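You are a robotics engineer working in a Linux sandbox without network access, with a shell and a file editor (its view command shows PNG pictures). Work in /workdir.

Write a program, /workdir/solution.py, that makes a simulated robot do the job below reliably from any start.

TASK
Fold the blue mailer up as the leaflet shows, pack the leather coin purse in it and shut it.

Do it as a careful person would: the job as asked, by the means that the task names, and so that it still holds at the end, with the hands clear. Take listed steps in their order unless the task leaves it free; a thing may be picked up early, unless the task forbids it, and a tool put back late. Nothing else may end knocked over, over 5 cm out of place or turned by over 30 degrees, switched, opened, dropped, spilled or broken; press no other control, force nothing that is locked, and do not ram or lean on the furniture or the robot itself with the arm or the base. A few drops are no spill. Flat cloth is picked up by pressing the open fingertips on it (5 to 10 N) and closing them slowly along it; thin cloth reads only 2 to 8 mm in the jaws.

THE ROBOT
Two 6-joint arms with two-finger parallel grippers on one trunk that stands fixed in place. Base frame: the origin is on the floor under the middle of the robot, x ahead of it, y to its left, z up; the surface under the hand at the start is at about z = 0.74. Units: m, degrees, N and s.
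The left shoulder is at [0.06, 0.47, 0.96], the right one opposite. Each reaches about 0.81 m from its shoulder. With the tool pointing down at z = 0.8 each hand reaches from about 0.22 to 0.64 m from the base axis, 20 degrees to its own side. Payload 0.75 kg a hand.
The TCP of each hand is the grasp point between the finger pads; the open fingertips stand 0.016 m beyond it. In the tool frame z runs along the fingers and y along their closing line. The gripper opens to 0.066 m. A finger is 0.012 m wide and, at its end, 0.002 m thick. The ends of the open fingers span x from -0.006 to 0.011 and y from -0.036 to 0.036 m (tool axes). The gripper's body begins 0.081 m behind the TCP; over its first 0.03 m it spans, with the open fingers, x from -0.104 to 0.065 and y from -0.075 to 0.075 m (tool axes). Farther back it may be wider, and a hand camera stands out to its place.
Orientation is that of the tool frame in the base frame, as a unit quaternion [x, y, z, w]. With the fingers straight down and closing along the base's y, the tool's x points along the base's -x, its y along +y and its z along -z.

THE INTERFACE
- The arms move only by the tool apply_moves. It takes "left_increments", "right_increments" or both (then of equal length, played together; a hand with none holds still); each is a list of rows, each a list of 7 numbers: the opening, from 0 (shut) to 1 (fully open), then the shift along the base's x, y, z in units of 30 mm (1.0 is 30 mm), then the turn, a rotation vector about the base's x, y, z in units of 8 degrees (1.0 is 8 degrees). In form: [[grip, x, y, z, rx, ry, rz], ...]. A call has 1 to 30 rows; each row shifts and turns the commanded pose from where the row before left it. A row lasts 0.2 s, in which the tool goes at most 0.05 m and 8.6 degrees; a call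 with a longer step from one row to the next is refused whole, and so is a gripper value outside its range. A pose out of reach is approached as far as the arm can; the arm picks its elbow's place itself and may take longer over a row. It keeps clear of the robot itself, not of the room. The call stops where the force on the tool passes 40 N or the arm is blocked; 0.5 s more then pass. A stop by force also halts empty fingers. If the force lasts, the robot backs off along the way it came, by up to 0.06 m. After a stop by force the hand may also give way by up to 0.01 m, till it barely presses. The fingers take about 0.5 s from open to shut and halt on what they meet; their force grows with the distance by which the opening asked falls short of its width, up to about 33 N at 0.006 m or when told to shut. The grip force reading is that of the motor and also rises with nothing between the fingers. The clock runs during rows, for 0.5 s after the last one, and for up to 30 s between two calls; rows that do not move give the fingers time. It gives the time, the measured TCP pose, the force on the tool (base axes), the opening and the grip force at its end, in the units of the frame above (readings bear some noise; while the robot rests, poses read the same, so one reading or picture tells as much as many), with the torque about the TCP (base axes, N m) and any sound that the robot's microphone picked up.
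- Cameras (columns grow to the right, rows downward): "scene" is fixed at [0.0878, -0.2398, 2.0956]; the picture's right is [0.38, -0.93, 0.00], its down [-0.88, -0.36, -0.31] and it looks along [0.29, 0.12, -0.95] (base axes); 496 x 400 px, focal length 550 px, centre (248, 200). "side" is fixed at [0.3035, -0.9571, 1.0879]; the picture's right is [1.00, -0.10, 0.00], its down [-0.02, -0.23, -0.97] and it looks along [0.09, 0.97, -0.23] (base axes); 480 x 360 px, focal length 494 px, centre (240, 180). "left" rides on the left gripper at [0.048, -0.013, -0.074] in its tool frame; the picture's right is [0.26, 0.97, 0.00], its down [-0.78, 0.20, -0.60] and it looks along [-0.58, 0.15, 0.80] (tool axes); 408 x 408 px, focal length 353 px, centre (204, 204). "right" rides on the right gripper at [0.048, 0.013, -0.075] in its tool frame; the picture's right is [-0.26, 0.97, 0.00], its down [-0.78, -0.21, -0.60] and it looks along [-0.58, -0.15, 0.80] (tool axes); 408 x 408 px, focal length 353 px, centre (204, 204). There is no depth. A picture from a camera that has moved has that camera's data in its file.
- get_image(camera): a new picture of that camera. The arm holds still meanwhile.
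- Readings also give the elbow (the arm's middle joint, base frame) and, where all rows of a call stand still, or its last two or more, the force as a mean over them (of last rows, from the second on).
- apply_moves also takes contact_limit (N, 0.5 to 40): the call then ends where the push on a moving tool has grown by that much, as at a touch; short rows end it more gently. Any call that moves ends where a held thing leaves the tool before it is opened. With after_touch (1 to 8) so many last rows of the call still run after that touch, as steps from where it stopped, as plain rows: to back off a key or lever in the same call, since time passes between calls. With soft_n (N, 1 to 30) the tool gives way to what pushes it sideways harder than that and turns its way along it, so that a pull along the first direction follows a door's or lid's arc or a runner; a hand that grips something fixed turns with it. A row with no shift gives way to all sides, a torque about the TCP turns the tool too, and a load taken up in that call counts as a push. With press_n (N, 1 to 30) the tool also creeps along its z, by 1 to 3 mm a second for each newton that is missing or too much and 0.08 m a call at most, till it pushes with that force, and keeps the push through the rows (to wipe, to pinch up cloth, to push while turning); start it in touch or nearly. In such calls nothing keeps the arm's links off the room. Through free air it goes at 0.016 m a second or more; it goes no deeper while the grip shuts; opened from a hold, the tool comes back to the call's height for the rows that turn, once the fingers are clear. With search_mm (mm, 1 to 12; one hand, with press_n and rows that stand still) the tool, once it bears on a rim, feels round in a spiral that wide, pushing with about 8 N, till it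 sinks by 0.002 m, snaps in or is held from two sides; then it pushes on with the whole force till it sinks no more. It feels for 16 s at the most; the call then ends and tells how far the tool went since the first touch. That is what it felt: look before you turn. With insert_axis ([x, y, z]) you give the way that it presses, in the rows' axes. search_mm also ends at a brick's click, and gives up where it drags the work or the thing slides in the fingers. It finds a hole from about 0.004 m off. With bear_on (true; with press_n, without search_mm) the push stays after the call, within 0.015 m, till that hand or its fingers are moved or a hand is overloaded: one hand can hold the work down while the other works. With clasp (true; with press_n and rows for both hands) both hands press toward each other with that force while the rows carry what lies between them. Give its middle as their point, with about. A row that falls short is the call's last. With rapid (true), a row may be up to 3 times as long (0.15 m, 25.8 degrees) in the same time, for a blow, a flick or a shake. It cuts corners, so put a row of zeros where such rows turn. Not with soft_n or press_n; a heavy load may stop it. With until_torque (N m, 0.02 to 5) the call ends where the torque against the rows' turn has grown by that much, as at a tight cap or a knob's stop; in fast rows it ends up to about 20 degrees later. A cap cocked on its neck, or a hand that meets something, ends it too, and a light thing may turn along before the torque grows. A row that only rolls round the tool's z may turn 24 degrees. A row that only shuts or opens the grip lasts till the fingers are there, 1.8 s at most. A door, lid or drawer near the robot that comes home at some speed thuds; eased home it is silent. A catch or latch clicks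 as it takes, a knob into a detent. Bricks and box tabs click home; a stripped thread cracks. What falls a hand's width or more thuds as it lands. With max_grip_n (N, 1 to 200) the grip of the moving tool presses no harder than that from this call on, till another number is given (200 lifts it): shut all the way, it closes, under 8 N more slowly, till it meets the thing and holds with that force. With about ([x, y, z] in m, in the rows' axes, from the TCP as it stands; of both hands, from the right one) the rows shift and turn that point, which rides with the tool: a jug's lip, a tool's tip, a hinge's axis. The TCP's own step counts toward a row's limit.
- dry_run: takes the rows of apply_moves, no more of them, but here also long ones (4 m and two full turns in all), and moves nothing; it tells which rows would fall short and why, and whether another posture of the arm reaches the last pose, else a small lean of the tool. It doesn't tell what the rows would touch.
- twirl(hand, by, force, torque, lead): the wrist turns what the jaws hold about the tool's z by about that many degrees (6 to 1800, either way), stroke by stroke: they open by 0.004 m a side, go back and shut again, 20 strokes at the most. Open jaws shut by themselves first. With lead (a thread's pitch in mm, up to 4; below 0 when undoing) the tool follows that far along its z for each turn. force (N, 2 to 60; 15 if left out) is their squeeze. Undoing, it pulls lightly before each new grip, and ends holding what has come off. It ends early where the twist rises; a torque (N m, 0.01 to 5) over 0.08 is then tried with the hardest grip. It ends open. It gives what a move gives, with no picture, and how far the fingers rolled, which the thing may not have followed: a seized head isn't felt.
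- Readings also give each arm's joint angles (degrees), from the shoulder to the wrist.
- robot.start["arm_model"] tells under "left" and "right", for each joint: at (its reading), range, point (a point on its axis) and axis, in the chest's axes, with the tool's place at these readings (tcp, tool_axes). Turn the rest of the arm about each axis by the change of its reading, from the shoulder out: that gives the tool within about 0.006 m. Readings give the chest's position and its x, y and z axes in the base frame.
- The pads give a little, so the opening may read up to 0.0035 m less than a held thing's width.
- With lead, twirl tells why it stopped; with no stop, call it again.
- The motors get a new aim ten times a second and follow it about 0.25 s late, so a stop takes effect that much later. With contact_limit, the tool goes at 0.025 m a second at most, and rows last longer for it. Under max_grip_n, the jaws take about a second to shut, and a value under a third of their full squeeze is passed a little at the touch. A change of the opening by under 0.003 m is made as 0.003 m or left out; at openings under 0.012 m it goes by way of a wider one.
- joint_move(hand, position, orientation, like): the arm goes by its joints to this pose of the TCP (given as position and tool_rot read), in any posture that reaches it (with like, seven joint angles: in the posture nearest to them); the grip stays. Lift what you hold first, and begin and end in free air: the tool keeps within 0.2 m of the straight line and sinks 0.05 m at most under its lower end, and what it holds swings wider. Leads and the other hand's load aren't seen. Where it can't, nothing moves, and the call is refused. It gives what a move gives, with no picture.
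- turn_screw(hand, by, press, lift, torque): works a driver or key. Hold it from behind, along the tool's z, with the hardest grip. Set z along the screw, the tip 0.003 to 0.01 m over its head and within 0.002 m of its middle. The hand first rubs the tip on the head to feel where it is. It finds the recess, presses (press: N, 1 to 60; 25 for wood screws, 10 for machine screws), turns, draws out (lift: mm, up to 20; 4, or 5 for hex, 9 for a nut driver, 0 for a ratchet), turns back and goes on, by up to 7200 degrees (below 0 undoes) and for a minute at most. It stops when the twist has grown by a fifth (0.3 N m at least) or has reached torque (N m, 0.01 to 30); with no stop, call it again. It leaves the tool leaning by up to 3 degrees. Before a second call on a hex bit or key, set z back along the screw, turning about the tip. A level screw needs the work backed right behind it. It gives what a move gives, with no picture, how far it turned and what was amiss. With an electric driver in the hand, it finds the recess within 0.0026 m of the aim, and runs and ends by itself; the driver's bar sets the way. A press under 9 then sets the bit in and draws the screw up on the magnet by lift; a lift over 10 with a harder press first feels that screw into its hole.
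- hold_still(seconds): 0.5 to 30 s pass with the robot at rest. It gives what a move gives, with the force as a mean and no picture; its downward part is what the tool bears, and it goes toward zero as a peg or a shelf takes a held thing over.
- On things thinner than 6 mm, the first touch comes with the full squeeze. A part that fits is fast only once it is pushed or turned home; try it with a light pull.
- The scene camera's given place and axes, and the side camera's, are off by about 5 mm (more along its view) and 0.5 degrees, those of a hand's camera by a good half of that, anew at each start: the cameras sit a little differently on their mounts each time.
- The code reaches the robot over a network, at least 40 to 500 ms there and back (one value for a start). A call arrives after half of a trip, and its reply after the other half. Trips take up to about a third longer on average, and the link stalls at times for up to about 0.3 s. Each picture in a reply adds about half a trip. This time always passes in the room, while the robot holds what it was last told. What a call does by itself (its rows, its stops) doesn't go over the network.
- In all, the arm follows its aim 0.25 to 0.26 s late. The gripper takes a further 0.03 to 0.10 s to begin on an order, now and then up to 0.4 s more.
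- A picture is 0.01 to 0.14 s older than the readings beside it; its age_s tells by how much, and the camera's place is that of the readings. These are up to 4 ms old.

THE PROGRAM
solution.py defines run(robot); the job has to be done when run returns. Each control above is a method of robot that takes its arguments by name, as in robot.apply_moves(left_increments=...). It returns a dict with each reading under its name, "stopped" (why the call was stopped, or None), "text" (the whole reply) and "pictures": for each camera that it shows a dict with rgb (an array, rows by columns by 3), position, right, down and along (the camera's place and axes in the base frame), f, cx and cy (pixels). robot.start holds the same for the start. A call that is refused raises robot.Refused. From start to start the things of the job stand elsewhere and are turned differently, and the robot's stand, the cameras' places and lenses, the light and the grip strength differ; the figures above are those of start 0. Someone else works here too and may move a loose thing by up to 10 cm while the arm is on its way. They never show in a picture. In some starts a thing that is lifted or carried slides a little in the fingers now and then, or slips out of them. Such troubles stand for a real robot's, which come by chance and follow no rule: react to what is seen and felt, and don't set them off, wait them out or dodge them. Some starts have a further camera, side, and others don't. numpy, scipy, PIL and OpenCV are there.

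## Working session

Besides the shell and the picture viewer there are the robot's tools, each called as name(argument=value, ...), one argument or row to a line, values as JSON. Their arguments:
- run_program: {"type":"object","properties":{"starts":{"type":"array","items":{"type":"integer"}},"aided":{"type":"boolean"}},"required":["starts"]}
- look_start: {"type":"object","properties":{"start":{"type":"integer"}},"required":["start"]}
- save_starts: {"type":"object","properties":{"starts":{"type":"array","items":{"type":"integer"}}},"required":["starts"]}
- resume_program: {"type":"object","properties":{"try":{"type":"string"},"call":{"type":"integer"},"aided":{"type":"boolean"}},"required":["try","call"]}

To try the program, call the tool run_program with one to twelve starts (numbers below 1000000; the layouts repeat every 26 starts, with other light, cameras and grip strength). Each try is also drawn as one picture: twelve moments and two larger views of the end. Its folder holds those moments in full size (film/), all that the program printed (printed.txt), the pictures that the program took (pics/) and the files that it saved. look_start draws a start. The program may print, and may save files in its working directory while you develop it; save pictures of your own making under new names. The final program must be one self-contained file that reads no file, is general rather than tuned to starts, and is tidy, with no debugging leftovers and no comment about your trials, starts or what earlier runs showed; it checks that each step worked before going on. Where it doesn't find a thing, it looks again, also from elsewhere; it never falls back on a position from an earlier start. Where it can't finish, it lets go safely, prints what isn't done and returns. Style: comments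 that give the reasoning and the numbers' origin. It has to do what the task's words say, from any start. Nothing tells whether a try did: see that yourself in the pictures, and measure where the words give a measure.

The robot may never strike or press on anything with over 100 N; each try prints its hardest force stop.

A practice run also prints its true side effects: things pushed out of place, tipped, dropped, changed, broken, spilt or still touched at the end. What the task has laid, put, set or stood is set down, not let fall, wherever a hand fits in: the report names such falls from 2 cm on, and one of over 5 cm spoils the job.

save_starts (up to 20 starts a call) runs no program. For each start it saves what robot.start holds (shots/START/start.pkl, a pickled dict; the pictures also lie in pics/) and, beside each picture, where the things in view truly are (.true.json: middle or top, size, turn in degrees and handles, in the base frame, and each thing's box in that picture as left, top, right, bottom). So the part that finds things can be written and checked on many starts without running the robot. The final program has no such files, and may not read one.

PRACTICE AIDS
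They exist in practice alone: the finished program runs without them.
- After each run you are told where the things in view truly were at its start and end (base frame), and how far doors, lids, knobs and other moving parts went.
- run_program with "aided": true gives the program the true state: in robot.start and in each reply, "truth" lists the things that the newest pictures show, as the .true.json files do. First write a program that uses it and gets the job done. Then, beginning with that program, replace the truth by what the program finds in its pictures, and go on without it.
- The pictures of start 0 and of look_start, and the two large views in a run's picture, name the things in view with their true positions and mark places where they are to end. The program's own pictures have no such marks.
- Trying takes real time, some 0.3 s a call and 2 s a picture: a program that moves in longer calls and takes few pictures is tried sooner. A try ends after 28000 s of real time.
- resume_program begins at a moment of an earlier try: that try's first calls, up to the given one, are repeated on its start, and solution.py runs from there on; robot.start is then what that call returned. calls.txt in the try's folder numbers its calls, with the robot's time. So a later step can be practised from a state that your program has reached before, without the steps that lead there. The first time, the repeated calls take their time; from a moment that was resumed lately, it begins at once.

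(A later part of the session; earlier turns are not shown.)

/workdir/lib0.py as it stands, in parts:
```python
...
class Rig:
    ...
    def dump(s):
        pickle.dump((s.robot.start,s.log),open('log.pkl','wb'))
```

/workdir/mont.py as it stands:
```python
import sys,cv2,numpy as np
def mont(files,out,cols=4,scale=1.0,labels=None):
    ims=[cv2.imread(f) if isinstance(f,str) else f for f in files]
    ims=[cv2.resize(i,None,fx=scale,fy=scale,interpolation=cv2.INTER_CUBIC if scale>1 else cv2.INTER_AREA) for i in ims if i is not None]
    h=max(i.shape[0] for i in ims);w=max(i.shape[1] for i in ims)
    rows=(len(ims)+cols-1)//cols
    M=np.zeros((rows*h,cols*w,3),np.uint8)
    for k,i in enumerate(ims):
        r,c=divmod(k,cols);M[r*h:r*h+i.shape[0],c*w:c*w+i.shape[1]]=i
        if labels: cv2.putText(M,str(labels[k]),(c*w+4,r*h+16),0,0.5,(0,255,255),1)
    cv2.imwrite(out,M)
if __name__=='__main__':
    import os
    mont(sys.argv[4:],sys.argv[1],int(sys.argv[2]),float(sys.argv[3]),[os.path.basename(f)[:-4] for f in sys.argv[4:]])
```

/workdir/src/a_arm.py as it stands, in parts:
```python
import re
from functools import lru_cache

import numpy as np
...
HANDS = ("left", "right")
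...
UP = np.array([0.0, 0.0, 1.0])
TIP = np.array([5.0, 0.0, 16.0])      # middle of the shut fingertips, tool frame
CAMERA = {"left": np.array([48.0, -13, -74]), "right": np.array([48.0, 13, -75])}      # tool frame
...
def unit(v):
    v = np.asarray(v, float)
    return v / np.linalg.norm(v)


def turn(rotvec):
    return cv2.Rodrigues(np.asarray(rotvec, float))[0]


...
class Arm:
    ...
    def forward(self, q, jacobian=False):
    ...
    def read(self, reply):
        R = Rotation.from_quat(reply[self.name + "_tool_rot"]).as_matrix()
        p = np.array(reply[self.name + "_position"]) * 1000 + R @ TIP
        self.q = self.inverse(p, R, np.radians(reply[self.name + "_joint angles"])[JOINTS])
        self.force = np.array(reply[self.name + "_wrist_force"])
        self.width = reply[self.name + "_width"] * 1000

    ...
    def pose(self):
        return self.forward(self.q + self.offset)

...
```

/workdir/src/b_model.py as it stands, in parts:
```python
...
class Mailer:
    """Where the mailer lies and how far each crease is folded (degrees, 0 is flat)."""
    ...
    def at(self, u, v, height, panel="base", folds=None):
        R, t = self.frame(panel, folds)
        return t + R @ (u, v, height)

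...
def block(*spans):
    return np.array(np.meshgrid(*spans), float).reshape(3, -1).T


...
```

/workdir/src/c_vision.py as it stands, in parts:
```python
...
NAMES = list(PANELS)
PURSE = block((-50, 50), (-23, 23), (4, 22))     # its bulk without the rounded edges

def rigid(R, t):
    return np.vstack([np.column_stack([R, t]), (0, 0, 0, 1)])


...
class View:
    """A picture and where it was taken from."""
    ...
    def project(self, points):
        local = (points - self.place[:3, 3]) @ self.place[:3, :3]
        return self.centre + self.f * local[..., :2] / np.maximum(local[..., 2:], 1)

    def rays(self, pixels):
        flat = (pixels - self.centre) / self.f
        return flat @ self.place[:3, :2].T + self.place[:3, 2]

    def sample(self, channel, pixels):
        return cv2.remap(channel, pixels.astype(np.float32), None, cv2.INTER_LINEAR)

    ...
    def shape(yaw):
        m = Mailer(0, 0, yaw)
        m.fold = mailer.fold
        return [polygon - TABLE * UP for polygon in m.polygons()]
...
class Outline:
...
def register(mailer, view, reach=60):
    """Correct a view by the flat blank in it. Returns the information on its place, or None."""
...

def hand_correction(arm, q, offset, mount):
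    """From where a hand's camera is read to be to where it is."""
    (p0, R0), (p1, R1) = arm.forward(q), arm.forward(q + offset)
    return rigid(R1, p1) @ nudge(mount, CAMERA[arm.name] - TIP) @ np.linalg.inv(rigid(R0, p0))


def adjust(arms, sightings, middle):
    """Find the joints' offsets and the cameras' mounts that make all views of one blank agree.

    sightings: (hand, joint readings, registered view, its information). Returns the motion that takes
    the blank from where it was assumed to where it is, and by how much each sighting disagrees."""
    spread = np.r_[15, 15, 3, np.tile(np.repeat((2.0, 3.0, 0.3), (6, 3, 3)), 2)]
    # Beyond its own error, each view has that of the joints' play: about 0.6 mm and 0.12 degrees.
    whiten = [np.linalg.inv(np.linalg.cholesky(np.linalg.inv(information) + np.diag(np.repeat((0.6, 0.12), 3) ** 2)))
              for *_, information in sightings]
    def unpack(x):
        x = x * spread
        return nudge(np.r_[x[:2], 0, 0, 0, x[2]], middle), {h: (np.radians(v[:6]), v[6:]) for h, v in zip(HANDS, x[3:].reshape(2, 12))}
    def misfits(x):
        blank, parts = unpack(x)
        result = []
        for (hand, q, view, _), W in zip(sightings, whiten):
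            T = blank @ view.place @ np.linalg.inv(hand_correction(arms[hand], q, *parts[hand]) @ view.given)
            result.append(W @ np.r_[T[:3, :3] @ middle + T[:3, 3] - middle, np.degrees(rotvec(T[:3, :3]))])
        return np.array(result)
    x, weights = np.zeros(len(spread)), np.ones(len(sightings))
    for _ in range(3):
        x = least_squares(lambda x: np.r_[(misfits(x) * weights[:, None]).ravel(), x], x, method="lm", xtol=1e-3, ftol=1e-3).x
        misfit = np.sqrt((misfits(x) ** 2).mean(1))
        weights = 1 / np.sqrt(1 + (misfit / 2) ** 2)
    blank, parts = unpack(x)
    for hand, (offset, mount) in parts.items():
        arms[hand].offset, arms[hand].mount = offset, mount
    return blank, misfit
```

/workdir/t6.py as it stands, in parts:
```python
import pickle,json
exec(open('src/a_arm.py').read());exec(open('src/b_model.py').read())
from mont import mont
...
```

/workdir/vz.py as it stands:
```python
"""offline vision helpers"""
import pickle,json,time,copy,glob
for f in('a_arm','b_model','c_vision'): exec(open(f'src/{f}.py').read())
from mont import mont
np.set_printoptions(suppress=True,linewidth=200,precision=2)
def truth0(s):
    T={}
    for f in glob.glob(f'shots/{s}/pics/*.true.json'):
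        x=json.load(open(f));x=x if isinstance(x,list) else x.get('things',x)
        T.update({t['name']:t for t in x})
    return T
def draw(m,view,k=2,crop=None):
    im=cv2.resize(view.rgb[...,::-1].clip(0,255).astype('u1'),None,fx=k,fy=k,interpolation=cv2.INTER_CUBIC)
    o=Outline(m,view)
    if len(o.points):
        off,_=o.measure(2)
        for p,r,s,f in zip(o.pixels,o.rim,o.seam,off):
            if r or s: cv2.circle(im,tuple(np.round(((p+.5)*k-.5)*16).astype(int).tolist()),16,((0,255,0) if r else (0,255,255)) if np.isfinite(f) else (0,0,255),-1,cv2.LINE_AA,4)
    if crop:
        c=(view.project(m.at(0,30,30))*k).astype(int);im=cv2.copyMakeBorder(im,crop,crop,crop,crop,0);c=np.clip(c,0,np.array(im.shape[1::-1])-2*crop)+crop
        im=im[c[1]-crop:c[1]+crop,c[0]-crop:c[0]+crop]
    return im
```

View /workdir/v/m.png

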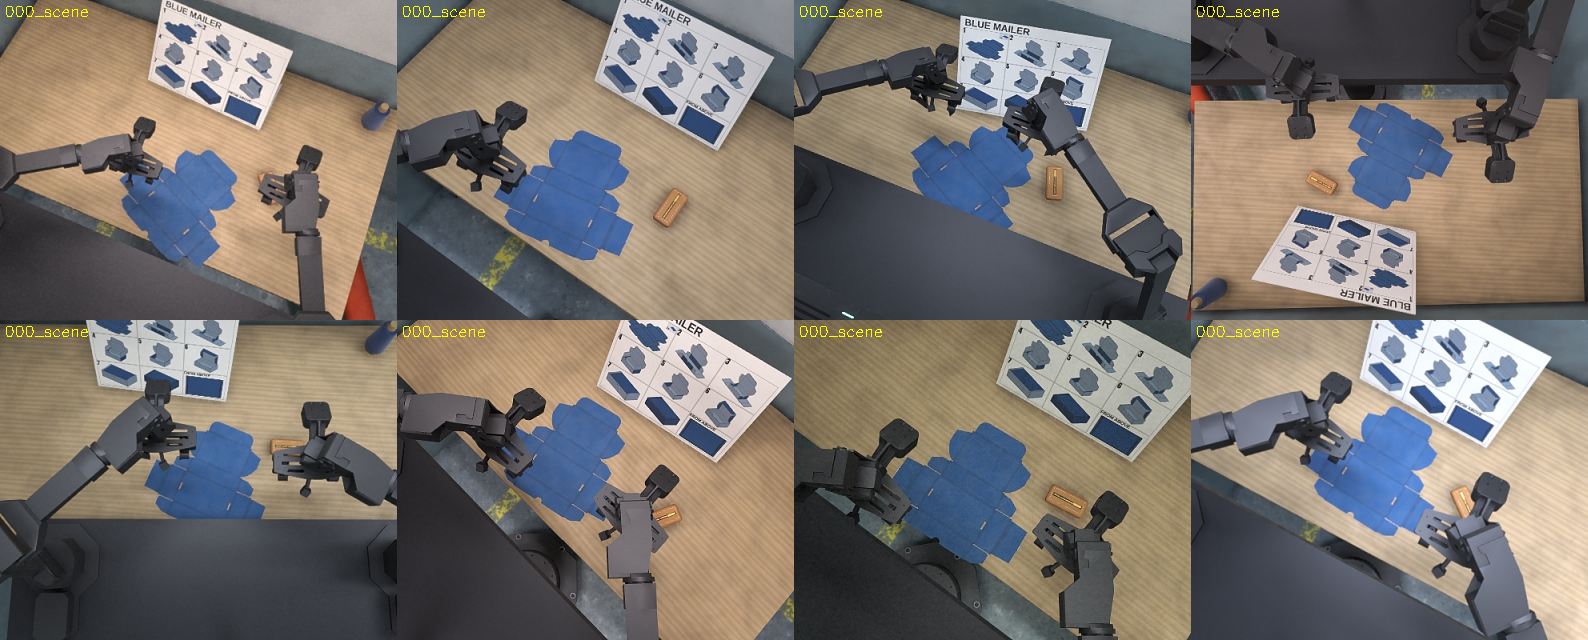

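View /workdir/runs/055_start20/film.png

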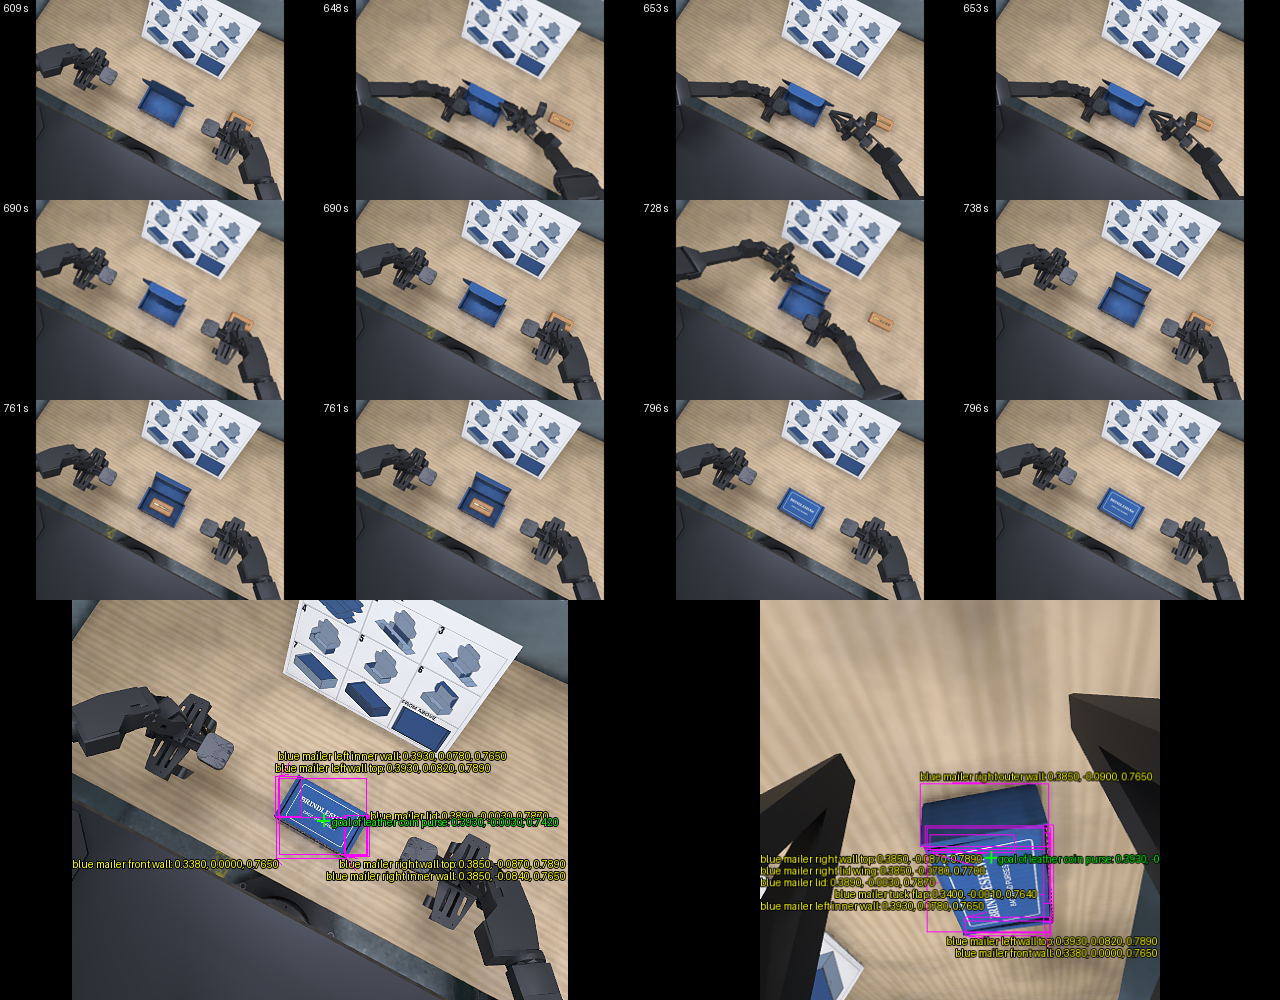

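```bash
cd /workdir && cat > t8.py <<'E'
exec(open('vz.py').read())
ims=[]
for s in range(26):
    st=pickle.load(open(f'shots/{s}/start.pkl','rb'))
    for h in HANDS:
        a=Arm(st,h);p,R=a.pose();v=View(st['pictures'][h],np.eye(4))
        T=np.linalg.inv(rigid(R,p-R@TIP))@v.given
        if s<8: print(s,h,T[:3,3],T[:3,2],T[:3,0],v.f,v.rgb.shape,'w',a.width)
        if s in(0,1,2,3):
            im=cv2.resize(st['pictures'][h]['rgb'][...,::-1],None,fx=1,fy=1)
            ims.append(((im/255.)**.6*255).astype('u1'))
mont(ims,'v/m.png',4,1)
E
python3 t8.py
```

```text
0 left [ 46.99 -13.57 -73.82] [-0.58  0.15  0.8 ] [ 0.26  0.97 -0.  ] 353.0 (408, 408, 3) w 66.10000000000001
0 right [ 48.97  12.1  -74.06] [-0.58 -0.15  0.8 ] [-0.26  0.97 -0.  ] 353.0 (408, 408, 3) w 66.10000000000001
1 left [ 48.22 -13.85 -74.5 ] [-0.58  0.15  0.8 ] [0.26 0.97 0.  ] 353.0 (408, 408, 3) w 66.0
1 right [ 48.77  12.91 -73.97] [-0.58 -0.15  0.8 ] [-0.25  0.97  0.  ] 353.0 (408, 408, 3) w 66.0
2 left [ 47.57 -12.7  -74.33] [-0.58  0.15  0.8 ] [ 0.26  0.97 -0.  ] 353.0 (408, 408, 3) w 65.9
2 right [ 48.55  11.96 -74.13] [-0.58 -0.15  0.8 ] [-0.25  0.97 -0.  ] 353.0 (408, 408, 3) w 65.9
3 left [ 49.37 -13.   -74.01] [-0.57  0.15  0.8 ] [ 0.26  0.97 -0.  ] 353.0 (408, 408, 3) w 66.0
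3 right [ 48.04  13.69 -73.75] [-0.58 -0.15  0.8 ] [-0.26  0.97 -0.  ] 353.0 (408, 408, 3) w 66.0
4 left [ 48.15 -11.65 -74.49] [-0.58  0.15  0.8 ] [0.26 0.97 0.  ] 353.0 (408, 408, 3) w 65.9
4 right [ 47.37  12.9  -74.18] [-0.58 -0.15  0.8 ] [-0.26  0.97  0.  ] 353.0 (408, 408, 3) w 65.9
5 left [ 48.37 -13.85 -74.46] [-0.57  0.15  0.8 ] [ 0.26  0.97 -0.  ] 353.0 (408, 408, 3) w 66.0
5 right [ 48.99  12.8  -74.06] [-0.58 -0.15  0.8 ] [-0.26  0.97 -0.  ] 353.0 (408, 408, 3) w 66.0
6 left [ 47.27 -13.6  -74.28] [-0.58  0.15  0.8 ] [ 0.26  0.97 -0.  ] 353.0 (408, 408, 3) w 66.10000000000001
6 right [ 48.67  12.26 -73.79] [-0.58 -0.15  0.8 ] [-0.26  0.97 -0.  ] 353.0 (408, 408, 3) w 66.10000000000001
7 left [ 48.02 -11.95 -74.49] [-0.58  0.15  0.8 ] [0.26 0.97 0.  ] 353.0 (408, 408, 3) w 66.0
7 right [ 47.71  12.5  -73.73] [-0.58 -0.15  0.8 ] [-0.26  0.97  0.  ] 353.0 (408, 408, 3) w 66.0
```

View /workdir/v/m.png

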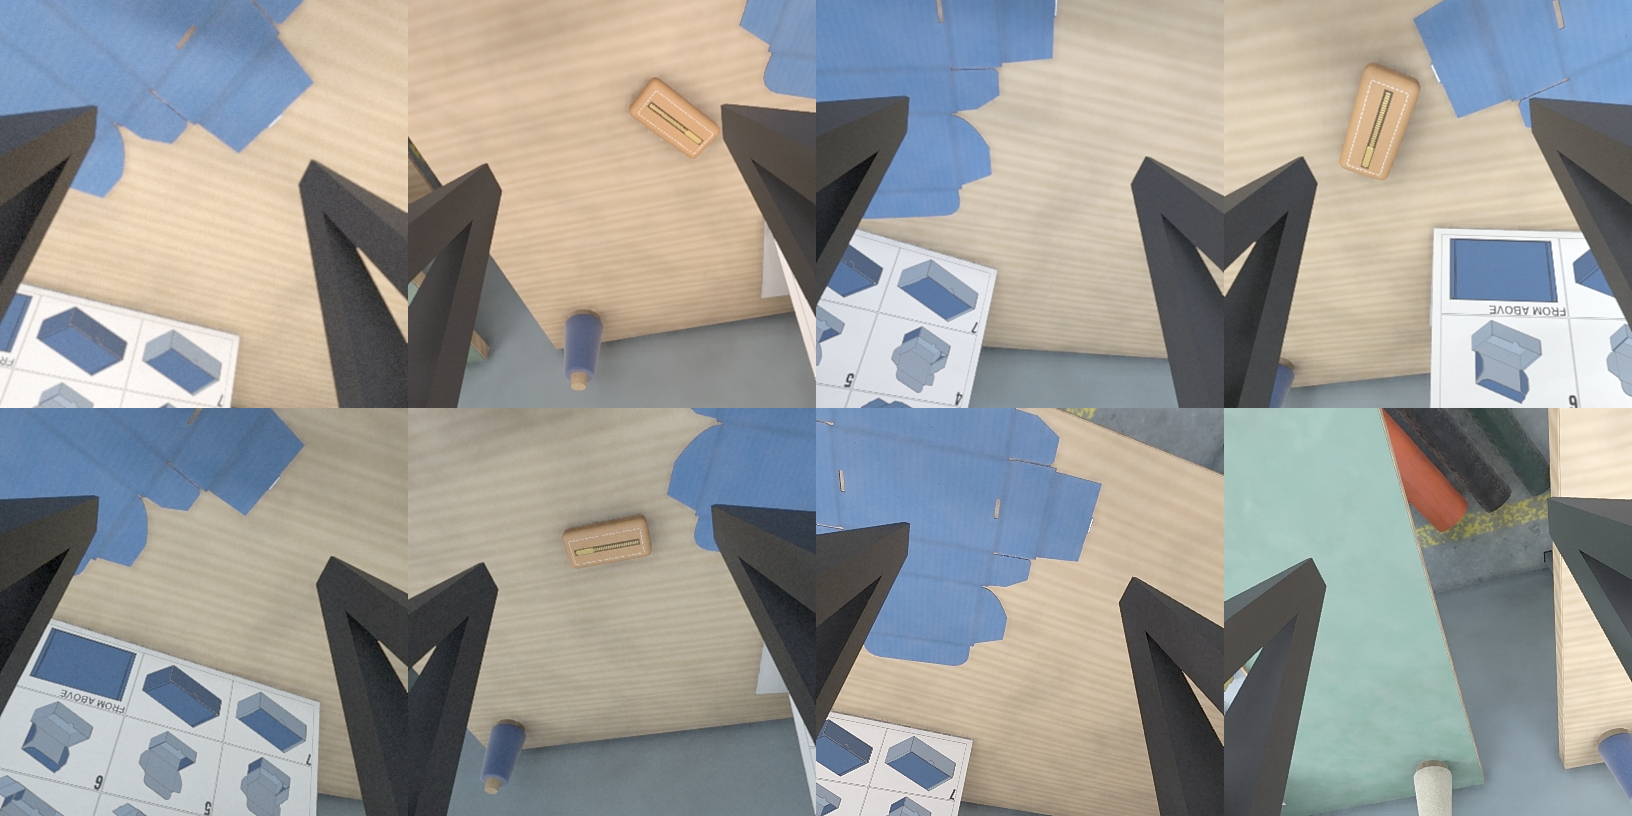

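```bash
cd /workdir && cat > t8.py <<'E'
exec(open('vz.py').read())
V=[]
for s in range(26):
    st=pickle.load(open(f'shots/{s}/start.pkl','rb'))
    for h in HANDS:
        a=Arm(st,h);p,R=a.pose();v=View(st['pictures'][h],np.linalg.inv(rigid(R,p-R@TIP)));v.h=h;V.append(v)
for h in HANDS:
    P=np.mean([v.place for v in V if v.h==h],0);print(h,np.round(P,4)); P[:3,:3]=Rotation.from_matrix(P[:3,:3]).as_matrix()
    for v in V:
        if v.h==h: v.place=P.copy()
v=V[0]
def back(px,y): r=v.rays(np.array(px,float));e=v.place[:3,3];return e+r*(y-e[1])/r[1]
print(back((312,160),35),back((300,185),33),back((96,107),-35),back((95,135),-33),back((338,408),33),back((408,218),50))
F=np.array([(-12,33,-14),(0,33,16),(10,34,16),(15,46,-6.)])
def pts(F,off):
    out=[]
    for a,b,n in zip(F,F[1:],(8,4,8)):
        for t in (np.arange(n)+1)/(n+1): out.append((a+t*(b-a),b-a))
    P=np.array([o[0] for o in out]);D=np.array([unit(o[1]) for o in out])
    return np.vstack([P,P*(1,-1,1)]),np.vstack([D,D*(1,-1,1)])
def geom(v,F,sh):
    P,D=pts(F,0);px=v.project(P-sh);n=(v.project(P-sh+D)-px)[:,::-1]*(1,-1);n/=np.linalg.norm(n,axis=1,keepdims=True);n[:20]*=-1
    return px,n
def meas(v,F,sh,reach):
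    px,n=geom(v,F,sh);st=np.arange(-reach,reach+.1,.25);L=v.sample(np.exp(v.shade),px[:,None]+st[:,None]*n[:,None])
    g=np.maximum(L[:,4:]-L[:,:-4],0)*(L[:,:-4]<260);k=g.argmax(1);w=g**2*(abs(np.arange(g.shape[1])-k[:,None])<8)+1e-9
    return px+((w*st[2:-2]).sum(1)/w.sum(1))[:,None]*n,g.max(1)>15
px,n=geom(v,F,0);print(px[[0,9,19,20,29,39]],n[[0,9,19,20,29,39]])
S=np.zeros((52,3))
for reach in(28,20,12,6,4,4):
    M=[meas(v,F,s,reach) for v,s in zip(V,S)]
    def r1(k,F,s):
        px,n=geom(V[k],F,s);return ((M[k][0]-px)*n).sum(1)*M[k][1]
    for k in range(52): S[k]=least_squares(lambda s:np.r_[r1(k,F,s),s/3],S[k],loss='soft_l1').x
    if reach<=12:
        F0=F.copy()
        def res(x):
            Fx=F0+x[:12].reshape(4,3);Sx=x[12:].reshape(52,3)
            return np.r_[np.concatenate([r1(k,Fx,Sx[k]) for k in range(52)])/3,Sx.ravel()/3,x[:12]/10,Fx[1,2]-16,Fx[2,2]-16]
        x=least_squares(res,np.r_[np.zeros(12),S.ravel()],loss='soft_l1',f_scale=.5,max_nfev=6).x;F=F0+x[:12].reshape(4,3);S=x[12:].reshape(52,3)
    print(reach,F.ravel(),S.mean(0),S.std(0),np.median([np.abs(r1(k,F,S[k])).mean() for k in range(52)]))
print(S[::2].mean(0),S[1::2].mean(0),S[34:36],S[40:42])
pickle.dump((F,S),open('v/fing.pkl','wb'))
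E
time python3 t8.py
```

```text
left [[  0.26  -0.78  -0.58  48.31]
 [  0.97   0.21   0.15 -12.96]
 [ -0.    -0.6    0.8  -74.36]
 [  0.     0.     0.     1.  ]]
right [[ -0.26  -0.78  -0.58  48.26]
 [  0.97  -0.21  -0.15  12.96]
 [  0.    -0.6    0.8  -74.02]
 [  0.     0.     0.     1.  ]]
[ 2.95 35.   24.51] [-4.3  33.   19.88] [ -1.1  -35.    33.52] [ -6.73 -33.    25.82] [-18.27  33.   -41.57] [ 8.21 50.   -6.48]
[[315.62 269.49]
 [315.64 170.03]
 [398.22 186.53]
 [ 54.98 219.23]
 [ 87.66 115.34]
 [  9.17  92.56]] [[ 1.   -0.08]
 [ 0.84  0.55]
 [-0.42  0.91]
 [-0.94 -0.35]
 [-1.    0.04]
 [-0.01  1.  ]]
28 [-12.  33. -14.   0.  33.  16.  10.  34.  16.  15.  46.  -6.] [-5.31 -0.2   3.73] [ 4.24  3.52 13.25] 0.5282592836355968
20 [-12.  33. -14.   0.  33.  16.  10.  34.  16.  15.  46.  -6.] [-4.25 -0.01  2.63] [4.69 5.35 8.52] 0.60469255587162
12 [  3.22  29.77 -17.36   1.88  31.86  16.1   11.81  33.86  15.77  18.62  47.73  -4.24] [-1.29 -0.7   1.83] [4.12 4.6  6.92] 0.34147157450625953
6 [  7.01  29.27 -17.2    2.21  30.07  16.09  11.46  33.54  15.84  20.27  44.42  -5.91] [-0.67 -0.72  0.64] [3.51 4.06 5.58] 0.1422378603719392
4 [  9.18  28.86 -16.83   2.19  28.93  16.06  10.9   32.67  15.9   20.61  44.09  -5.94] [-0.76 -0.43  0.88] [3.97 3.04 4.76] 0.04185955703589093
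4 [ 10.83  28.36 -16.47   3.33  28.1   15.87  11.27  31.98  15.99  21.54  40.65  -6.64] [-0.45 -0.56  0.66] [4.19 2.47 4.01] 0.016513971588000102
[0.71 0.18 0.02] [-1.61 -1.31  1.3 ] [[-0.8   1.26 -0.17]
 [ 3.94 -2.31  1.39]] [[-1.17  1.99 -0.22]
 [-1.21 -2.08 -0.23]]
real	0m31.885s
user	0m33.623s
sys	0m0.468s
```

```bash
cd /workdir && sed -i 's/n\[:20\]\*=-1/n[20:]*=-1/; s/^F=np.array(.*/F=np.array([(-8,33,-14),(0,33,16),(10,34,16),(13,46,-6.)])/' t8.py && cat >> t8.py <<'E'
ims=[]
for k in range(8):
    im=cv2.resize(((V[k].rgb[60:300,:,::-1]/255)**.6*255).astype('u1'),None,fx=1.5,fy=1.5)
    for p in geom(V[k],F,S[k])[0]: cv2.circle(im,tuple(((p-(0,60)+.5)*1.5-.5).round().astype(int).tolist()),1,(0,0,255),-1)
    ims.append(im)
mont(ims[:6],'v/m.png',3,1)
E
time python3 t8.py
```

```text
left [[  0.26  -0.78  -0.58  48.31]
 [  0.97   0.21   0.15 -12.96]
 [ -0.    -0.6    0.8  -74.36]
 [  0.     0.     0.     1.  ]]
right [[ -0.26  -0.78  -0.58  48.26]
 [  0.97  -0.21  -0.15  12.96]
 [  0.    -0.6    0.8  -74.02]
 [  0.     0.     0.     1.  ]]
[ 2.95 35.   24.51] [-4.3  33.   19.88] [ -1.1  -35.    33.52] [ -6.73 -33.    25.82] [-18.27  33.   -41.57] [ 8.21 50.   -6.48]
[[321.75 260.19]
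 [315.64 170.03]
 [394.03 192.38]
 [ 55.2  207.46]
 [ 87.66 115.34]
 [  9.69 100.84]] [[-0.99  0.16]
 [-0.84 -0.55]
 [ 0.5  -0.86]
 [ 0.92  0.39]
 [ 1.   -0.04]
 [-0.1  -1.  ]]
28 [ -8.  33. -14.   0.  33.  16.  10.  34.  16.  13.  46.  -6.] [ 0.5  -0.04 -0.17] [2.82 1.97 2.76] 1.438423068588556
20 [ -8.  33. -14.   0.  33.  16.  10.  34.  16.  13.  46.  -6.] [ 0.55 -0.05 -0.38] [2.8  2.03 2.77] 1.447469723219761
12 [-10.29  35.43 -13.3   -0.07  32.56  15.12   9.97  32.81  15.73  13.38  45.7   -6.13] [ 0.54 -0.04 -0.33] [2.78 2.03 2.79] 0.2327270663497966
6 [-10.8   35.35 -13.13  -0.51  32.49  15.28   9.42  32.8   16.04  12.99  45.6   -6.24] [-0.04 -0.04  0.03] [2.77 2.03 2.78] 0.22479831757085822
4 [-10.82  35.36 -13.12  -0.53  32.49  15.3    9.4   32.8   16.05  12.97  45.63  -6.23] [-0.05 -0.04  0.03] [2.77 2.03 2.78] 0.22367255314034123
4 [-10.82  35.36 -13.12  -0.53  32.49  15.29   9.4   32.8   16.05  12.98  45.62  -6.24] [-0.05 -0.04  0.03] [2.77 2.03 2.78] 0.22461290656266586
[-0.16  0.45  0.56] [ 0.05 -0.54 -0.5 ] [[-0.01 -1.32 -0.07]
 [ 1.76 -1.91 -1.57]] [[-1.97 -1.14  1.96]
 [-0.82  0.27  0.75]]
real	0m32.588s
user	0m33.961s
sys	0m0.436s
```

View /workdir/v/m.png

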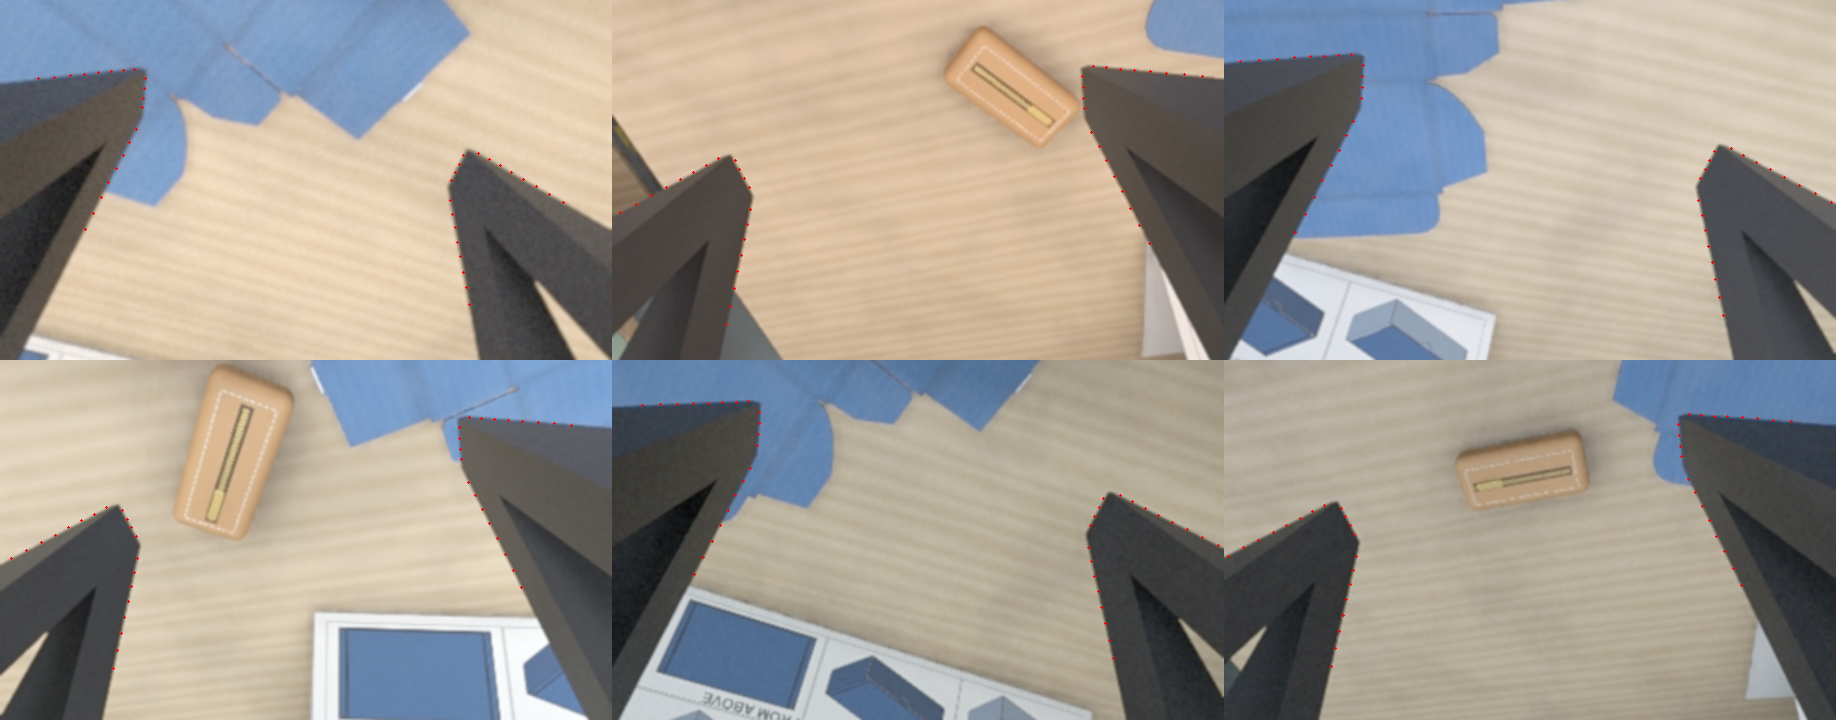

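```bash
cd /workdir && python3 - <<'E'
s=open('src/c_vision.py').read()
s=s.replace('''def hand_correction(''','''def camera_shift(arm, q, views):
    """How far a hand's camera sits from its given place, going by the dark, open fingertips in its
    pictures (q: the joints at the first of them). In the mean of several the background is even."""
    p, R = arm.forward(q)
    view = copy(views[0])
    view.place = np.linalg.inv(rigid(R, p - R @ TIP)) @ view.given
    shade = np.mean([np.exp(v.shade) for v in views], axis=0)
    points = np.vstack([np.linspace(a, b, 12)[2:-2] for a, b in zip(FINGERTIP, FINGERTIP[1:])])
    along = np.repeat(np.diff(FINGERTIP, axis=0), 8, axis=0)
    outward = np.cross(along, points - view.place[:3, 3] * (1, 0, 1))
    outward /= np.linalg.norm(outward, axis=1, keepdims=True)
    points, outward = (np.vstack([a, a * (1, -1, 1)]) for a in (points, outward))
    best = np.zeros(3)
    for step, width in ((1.5, 1.2), (0.5, 0.5), (0.15, 0.25)):
        shifts = best + step * block(*[np.arange(-7, 8)] * 3)
        outside, inside = (view.sample(shade, view.project(points + side * outward - shifts[:, None])) for side in (width, -width))
        best = shifts[(outside - inside).sum(1).argmax()]
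    return best


def hand_correction(''')
s=s.replace('''PURSE = block(''','''FINGERTIP = np.array([(-10.8, 35.4, -13.1), (-0.5, 32.5, 15.3), (9.4, 32.8, 16.0), (13.0, 45.6, -6.2)])   # outline, tool frame
PURSE = block(''')
s=s.replace('''def adjust(arms, sightings, middle):''','''def adjust(arms, sightings, shifts, middle):''')
s=s.replace('''    x, weights = np.zeros(len(spread)), np.ones(len(sightings))
    for _ in range(3):
        x = least_squares(lambda x: np.r_[(misfits(x) * weights[:, None]).ravel(), x], x, method="lm", xtol=1e-3, ftol=1e-3).x
''','''    def residuals(x):
        tips = [mount[:3] + np.cross(np.radians(mount[3:]), TIP - CAMERA[h]) - shifts[h] for h, (_, mount) in unpack(x)[1].items()]
        return np.r_[(misfits(x) * weights[:, None]).ravel(), np.ravel(tips) / TIPS, x]
    x, weights = np.zeros(len(spread)), np.ones(len(sightings))
    for _ in range(3):
        x = least_squares(residuals, x, method="lm", xtol=1e-3, ftol=1e-3).x
''')
open('src/c_vision.py','w').write(s)
s=open('src/a_arm.py').read()
s=s.replace("import re\n","import re\nfrom copy import copy\n")
open('src/a_arm.py','w').write(s)
E
cat > t7.py <<'E'
exec(open('vz.py').read())
for s in(17,20):
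    st,log=pickle.load(open(f'runs/004_start{s}/log.pkl','rb'));arms={h:Arm(st,h) for h in HANDS};T=truth0(s)['blue mailer']
    m=Mailer(T['centre'][0]*1000+5,T['centre'][1]*1000-6,T['yaw']+1);S=[];t=time.time();C={h:[] for h in HANDS}
    for e in log:
        if e[0]!='pic' or e[1] not in HANDS: continue
        h=e[1];arms[h].read(e[3]);v=View(e[2]['pictures'][h],np.eye(4));I=register(m,v)
        p,R=arms[h].pose();C[h].append((np.linalg.inv(rigid(R,p-R@TIP))@v.given)[:3,3])
        if I is not None: S.append((h,arms[h].q.copy(),v,I))
    for h in HANDS: print(np.mean(C[h],0),np.std(C[h],0))
    t=time.time();sh={h:camera_shift(arms[h],[x[1] for x in S if x[0]==h][0],[x[2] for x in S if x[0]==h]) for h in HANDS};print(sh,time.time()-t)
    for TIPS in (100,.4):
      for sub in (S,S[::2],S[1::2]):
        B,mis=adjust(arms,sub,sh,m.at(0,0,0));print((B@np.r_[m.at(0,0,0),1])[:2]-np.array(T['centre'][:2])*1000,'%.2f'%mis.mean(),*[np.r_[np.degrees(arms[h].offset),arms[h].mount[:3]].round(1) for h in HANDS])
E
sed -i 's/^import pickle,json,time,copy,glob/import pickle,json,time,glob/' vz.py; time python3 t7.py
```

```text
[ 48.93 -12.45 -74.55] [0.33 0.6  0.21]
[ 48.07  12.96 -73.88] [0.35 0.31 0.21]
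{'left': array([-1., -2.,  0.]), 'right': array([ 1.85, -2.5 , -2.2 ])} 0.151414155960083
[2.35 2.03] 1.07 [-0.9  0.2 -0.4  0.4  1.1 -1.2 -1.  -2.4  1.9] [ 0.   0.2  0.   0.5 -2.   2.6  2.1 -1.1 -1.9]
[4.16 0.5 ] 0.89 [-0.9  0.3 -0.8  0.3  1.1 -1.2 -1.4 -3.3  2.4] [-0.2  0.3 -0.2  0.5 -1.8  2.4  3.2 -2.  -1.5]
[3.2  3.03] 1.09 [-1.   0.2 -0.3  0.4  1.  -1.1 -1.3 -2.4  0.8] [ 0.1  0.3 -0.1  0.4 -2.2  2.5  0.3 -1.  -2.2]
[2.23 2.45] 1.10 [-0.9  0.3 -0.6  0.4  1.1 -1.1 -0.8 -1.9  0.4] [ 0.   0.3 -0.1  0.5 -2.   2.6  2.2 -1.5 -1.9]
[4.82 2.71] 0.96 [-1.   0.6 -1.   0.3  1.3 -1.3 -1.  -2.   0.2] [-0.1  0.6 -0.7  0.4 -1.7  2.6  2.5 -2.  -1.9]
[2.09 2.31] 1.16 [-0.9  0.3 -0.5  0.4  1.1 -1.1 -0.9 -1.6  0.2] [ 0.1  0.2  0.   0.5 -2.1  2.5  1.7 -1.6 -2. ]
[ 47.72 -13.08 -74.31] [0.38 0.46 0.2 ]
[ 48.54  12.37 -74.35] [0.48 0.35 0.27]
{'left': array([-1.8 , -1.  ,  1.65]), 'right': array([-1.5 ,  0.85,  1.2 ])} 0.16122794151306152
[ 0.02 -1.71] 0.96 [ 0.5 -0.  -0.1 -0.7 -0.3 -2.  -2.8 -2.6  2. ] [-0.9  0.7 -1.1  1.9  1.6 -0.1 -1.1  1.3  0.9]
[ 0.49 -0.14] 0.84 [ 0.4 -0.1  0.1 -0.7 -0.5 -1.8 -2.4 -2.8  1. ] [-0.8  0.8 -1.4  1.8  1.6 -0.3 -2.3  1.   2.1]
[-1.61 -3.12] 0.82 [ 0.8 -0.  -0.2 -0.8 -0.1 -2.  -2.8 -2.5  2.9] [-0.9  0.3 -0.6  2.1  1.5  0.1 -0.2  1.4  0.8]
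[-0.03 -0.8 ] 0.99 [ 0.5 -0.  -0.1 -0.7 -0.3 -2.1 -2.4 -1.7  1.7] [-0.8  0.7 -1.2  1.9  1.7  0.  -1.3  1.1  1.3]
[0.25 0.33] 0.90 [ 0.4 -0.1  0.1 -0.7 -0.4 -2.  -2.2 -1.5  1.5] [-0.7  1.  -1.6  1.8  1.7 -0.1 -1.5  1.   1.4]
[-1.02 -1.01] 0.91 [ 0.6  0.1 -0.2 -0.8 -0.  -2.2 -2.2 -1.3  1.8] [-0.7  0.4 -1.   2.   1.7  0.3 -1.1  1.1  1.3]
real	0m30.593s
user	0m30.348s
sys	0m0.360s
```

```bash
cd /workdir && grep -n "slide(" e1*.py e2*.py | head; cat > t9.py <<'E'
exec(open('vz.py').read())
print(list(truth0(8))[-5:])
for s in range(26):
    st=pickle.load(open(f'shots/{s}/start.pkl','rb'));T=truth0(s);P=T.get('leather coin purse');out=f'{s:2d}'
    for c in('scene','right'):
        v=View(st['pictures'][c],np.eye(4));r,g,b=cv2.split(v.rgb);o=(r-g)/(r+g+20);w=(v.tint<-.05)&(r>90)
        out+=' | wood t%.2f o%.2f'%(np.median(v.tint[w]),np.median(o[w]))
        if c=='scene' and P:
            pts=block(np.arange(-35,36,5),(-15,-12,12,15),[0])@turn(UP*np.radians(P['yaw'])).T+np.array(P['centre'])*1000
            px=v.project(pts)[None];out+=' purse t%.2f o%.2f'%(np.percentile(v.sample(v.tint,px),30),np.percentile(v.sample(o,px),70))
            out+=' card t%.2f'%np.median(v.tint[v.tint>.22])
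    print(out,P and (np.array(P['centre'][:2])*1000,P['yaw']))
E
python3 t9.py
```

```text
e15.py:5:    j.slide(385,0,-90,155,-15);j.home();j.mark('slid')
e20.py:5:    j.slide(400,0,-90,155,-15);j.home();j.mark('slid')
['blue mailer front wall', 'blue mailer right lid wing', 'blue mailer tuck flap', 'blue mailer right back ear', 'mailer leaflet']
 0 | wood t-0.20 o0.09 purse t-0.21 o0.10 card t0.31 | wood t-0.22 o0.10 (array([ 514., -305.]), 37.0)
 1 | wood t-0.16 o0.06 purse t0.02 o0.00 card t0.35 | wood t-0.15 o0.05 (array([426., -78.]), -35.0)
 2 | wood t-0.15 o0.05 purse t-0.28 o0.13 card t0.36 | wood t-0.12 o0.04 (array([ 406., -181.]), -93.0)
 3 | wood t-0.15 o0.06 purse t-0.31 o0.15 card t0.36 | wood t-0.14 o0.05 (array([605., -85.]), -3.0)
 4 | wood t-0.19 o0.08 purse t-0.34 o0.16 card t0.32 | wood t-0.23 o0.09 (array([351., -83.]), 165.0)
 5 | wood t-0.16 o0.07 purse t-0.30 o0.14 card t0.35 | wood t-0.18 o0.08 (array([ 401., -249.]), 108.0)
 6 | wood t-0.18 o0.07 purse t0.01 o0.01 card t0.33 | wood t-0.16 o0.07 (array([417., -61.]), 106.0)
 7 | wood t-0.14 o0.06 purse t-0.28 o0.13 card t0.36 | wood t-0.14 o0.05 (array([ 328., -228.]), -138.0)
 8 | wood t-0.13 o0.05 purse t-0.30 o0.13 card t0.38 | wood t-0.14 o0.05 (array([ 379., -189.]), 18.0)
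 9 | wood t-0.20 o0.09 purse t-0.36 o0.17 card t0.32 | wood t-0.14 o0.04 (array([ 502., -195.]), -26.0)
10 | wood t-0.13 o0.06 purse t-0.28 o0.14 card t0.38 | wood t-0.16 o0.07 (array([ 419., -232.]), 66.0)
11 | wood t-0.21 o0.09 purse t-0.35 o0.17 card t0.32 | wood t-0.24 o0.10 (array([ 515., -164.]), 33.0)
12 | wood t-0.18 o0.07 purse t-0.32 o0.15 card t0.34 | wood t-0.19 o0.07 (array([ 433., -148.]), -172.0)
13 | wood t-0.21 o0.09 purse t-0.35 o0.17 card t0.32 | wood t-0.21 o0.08 (array([ 492., -118.]), 21.0)
14 | wood t-0.12 o0.04 purse t-0.28 o0.13 card t0.39 | wood t-0.19 o0.08 (array([ 518., -207.]), 94.0)
15 | wood t-0.15 o0.06 purse t-0.29 o0.14 card t0.36 | wood t-0.17 o0.07 (array([ 449., -276.]), 31.0)
16 | wood t-0.21 o0.09 purse t-0.36 o0.17 card t0.31 | wood t-0.17 o0.08 (array([ 414., -101.]), -91.0)
17 | wood t-0.19 o0.06 purse t-0.33 o0.14 card t0.34 | wood t-0.17 o0.06 (array([ 529., -206.]), -82.0)
18 | wood t-0.19 o0.09 purse t-0.33 o0.17 card t0.32 | wood t-0.17 o0.08 (array([510., -87.]), -119.0)
19 | wood t-0.21 o0.08 purse t-0.01 o0.02 card t0.32 | wood t-0.18 o0.05 (array([ 385., -120.]), 37.0)
20 | wood t-0.12 o0.05 purse t-0.25 o0.12 card t0.38 | wood t-0.13 o0.06 (array([ 456., -198.]), 50.0)
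21 | wood t-0.18 o0.07 purse t-0.31 o0.15 card t0.34 | wood t-0.19 o0.07 (array([ 430., -260.]), -58.0)
22 | wood t-0.18 o0.08 purse t-0.32 o0.16 card t0.33 | wood t-0.15 o0.06 (array([ 520., -135.]), 56.0)
23 | wood t-0.21 o0.09 purse t-0.34 o0.13 card t0.30 | wood t-0.19 o0.07 (array([ 449., -341.]), 106.0)
24 | wood t-0.18 o0.07 purse t-0.31 o0.14 card t0.34 | wood t-0.19 o0.07 (array([ 389., -223.]), 115.0)
25 | wood t-0.22 o0.10 purse t-0.37 o0.18 card t0.30 | wood t-0.16 o0.05 (array([ 464., -171.]), 128.0)
```

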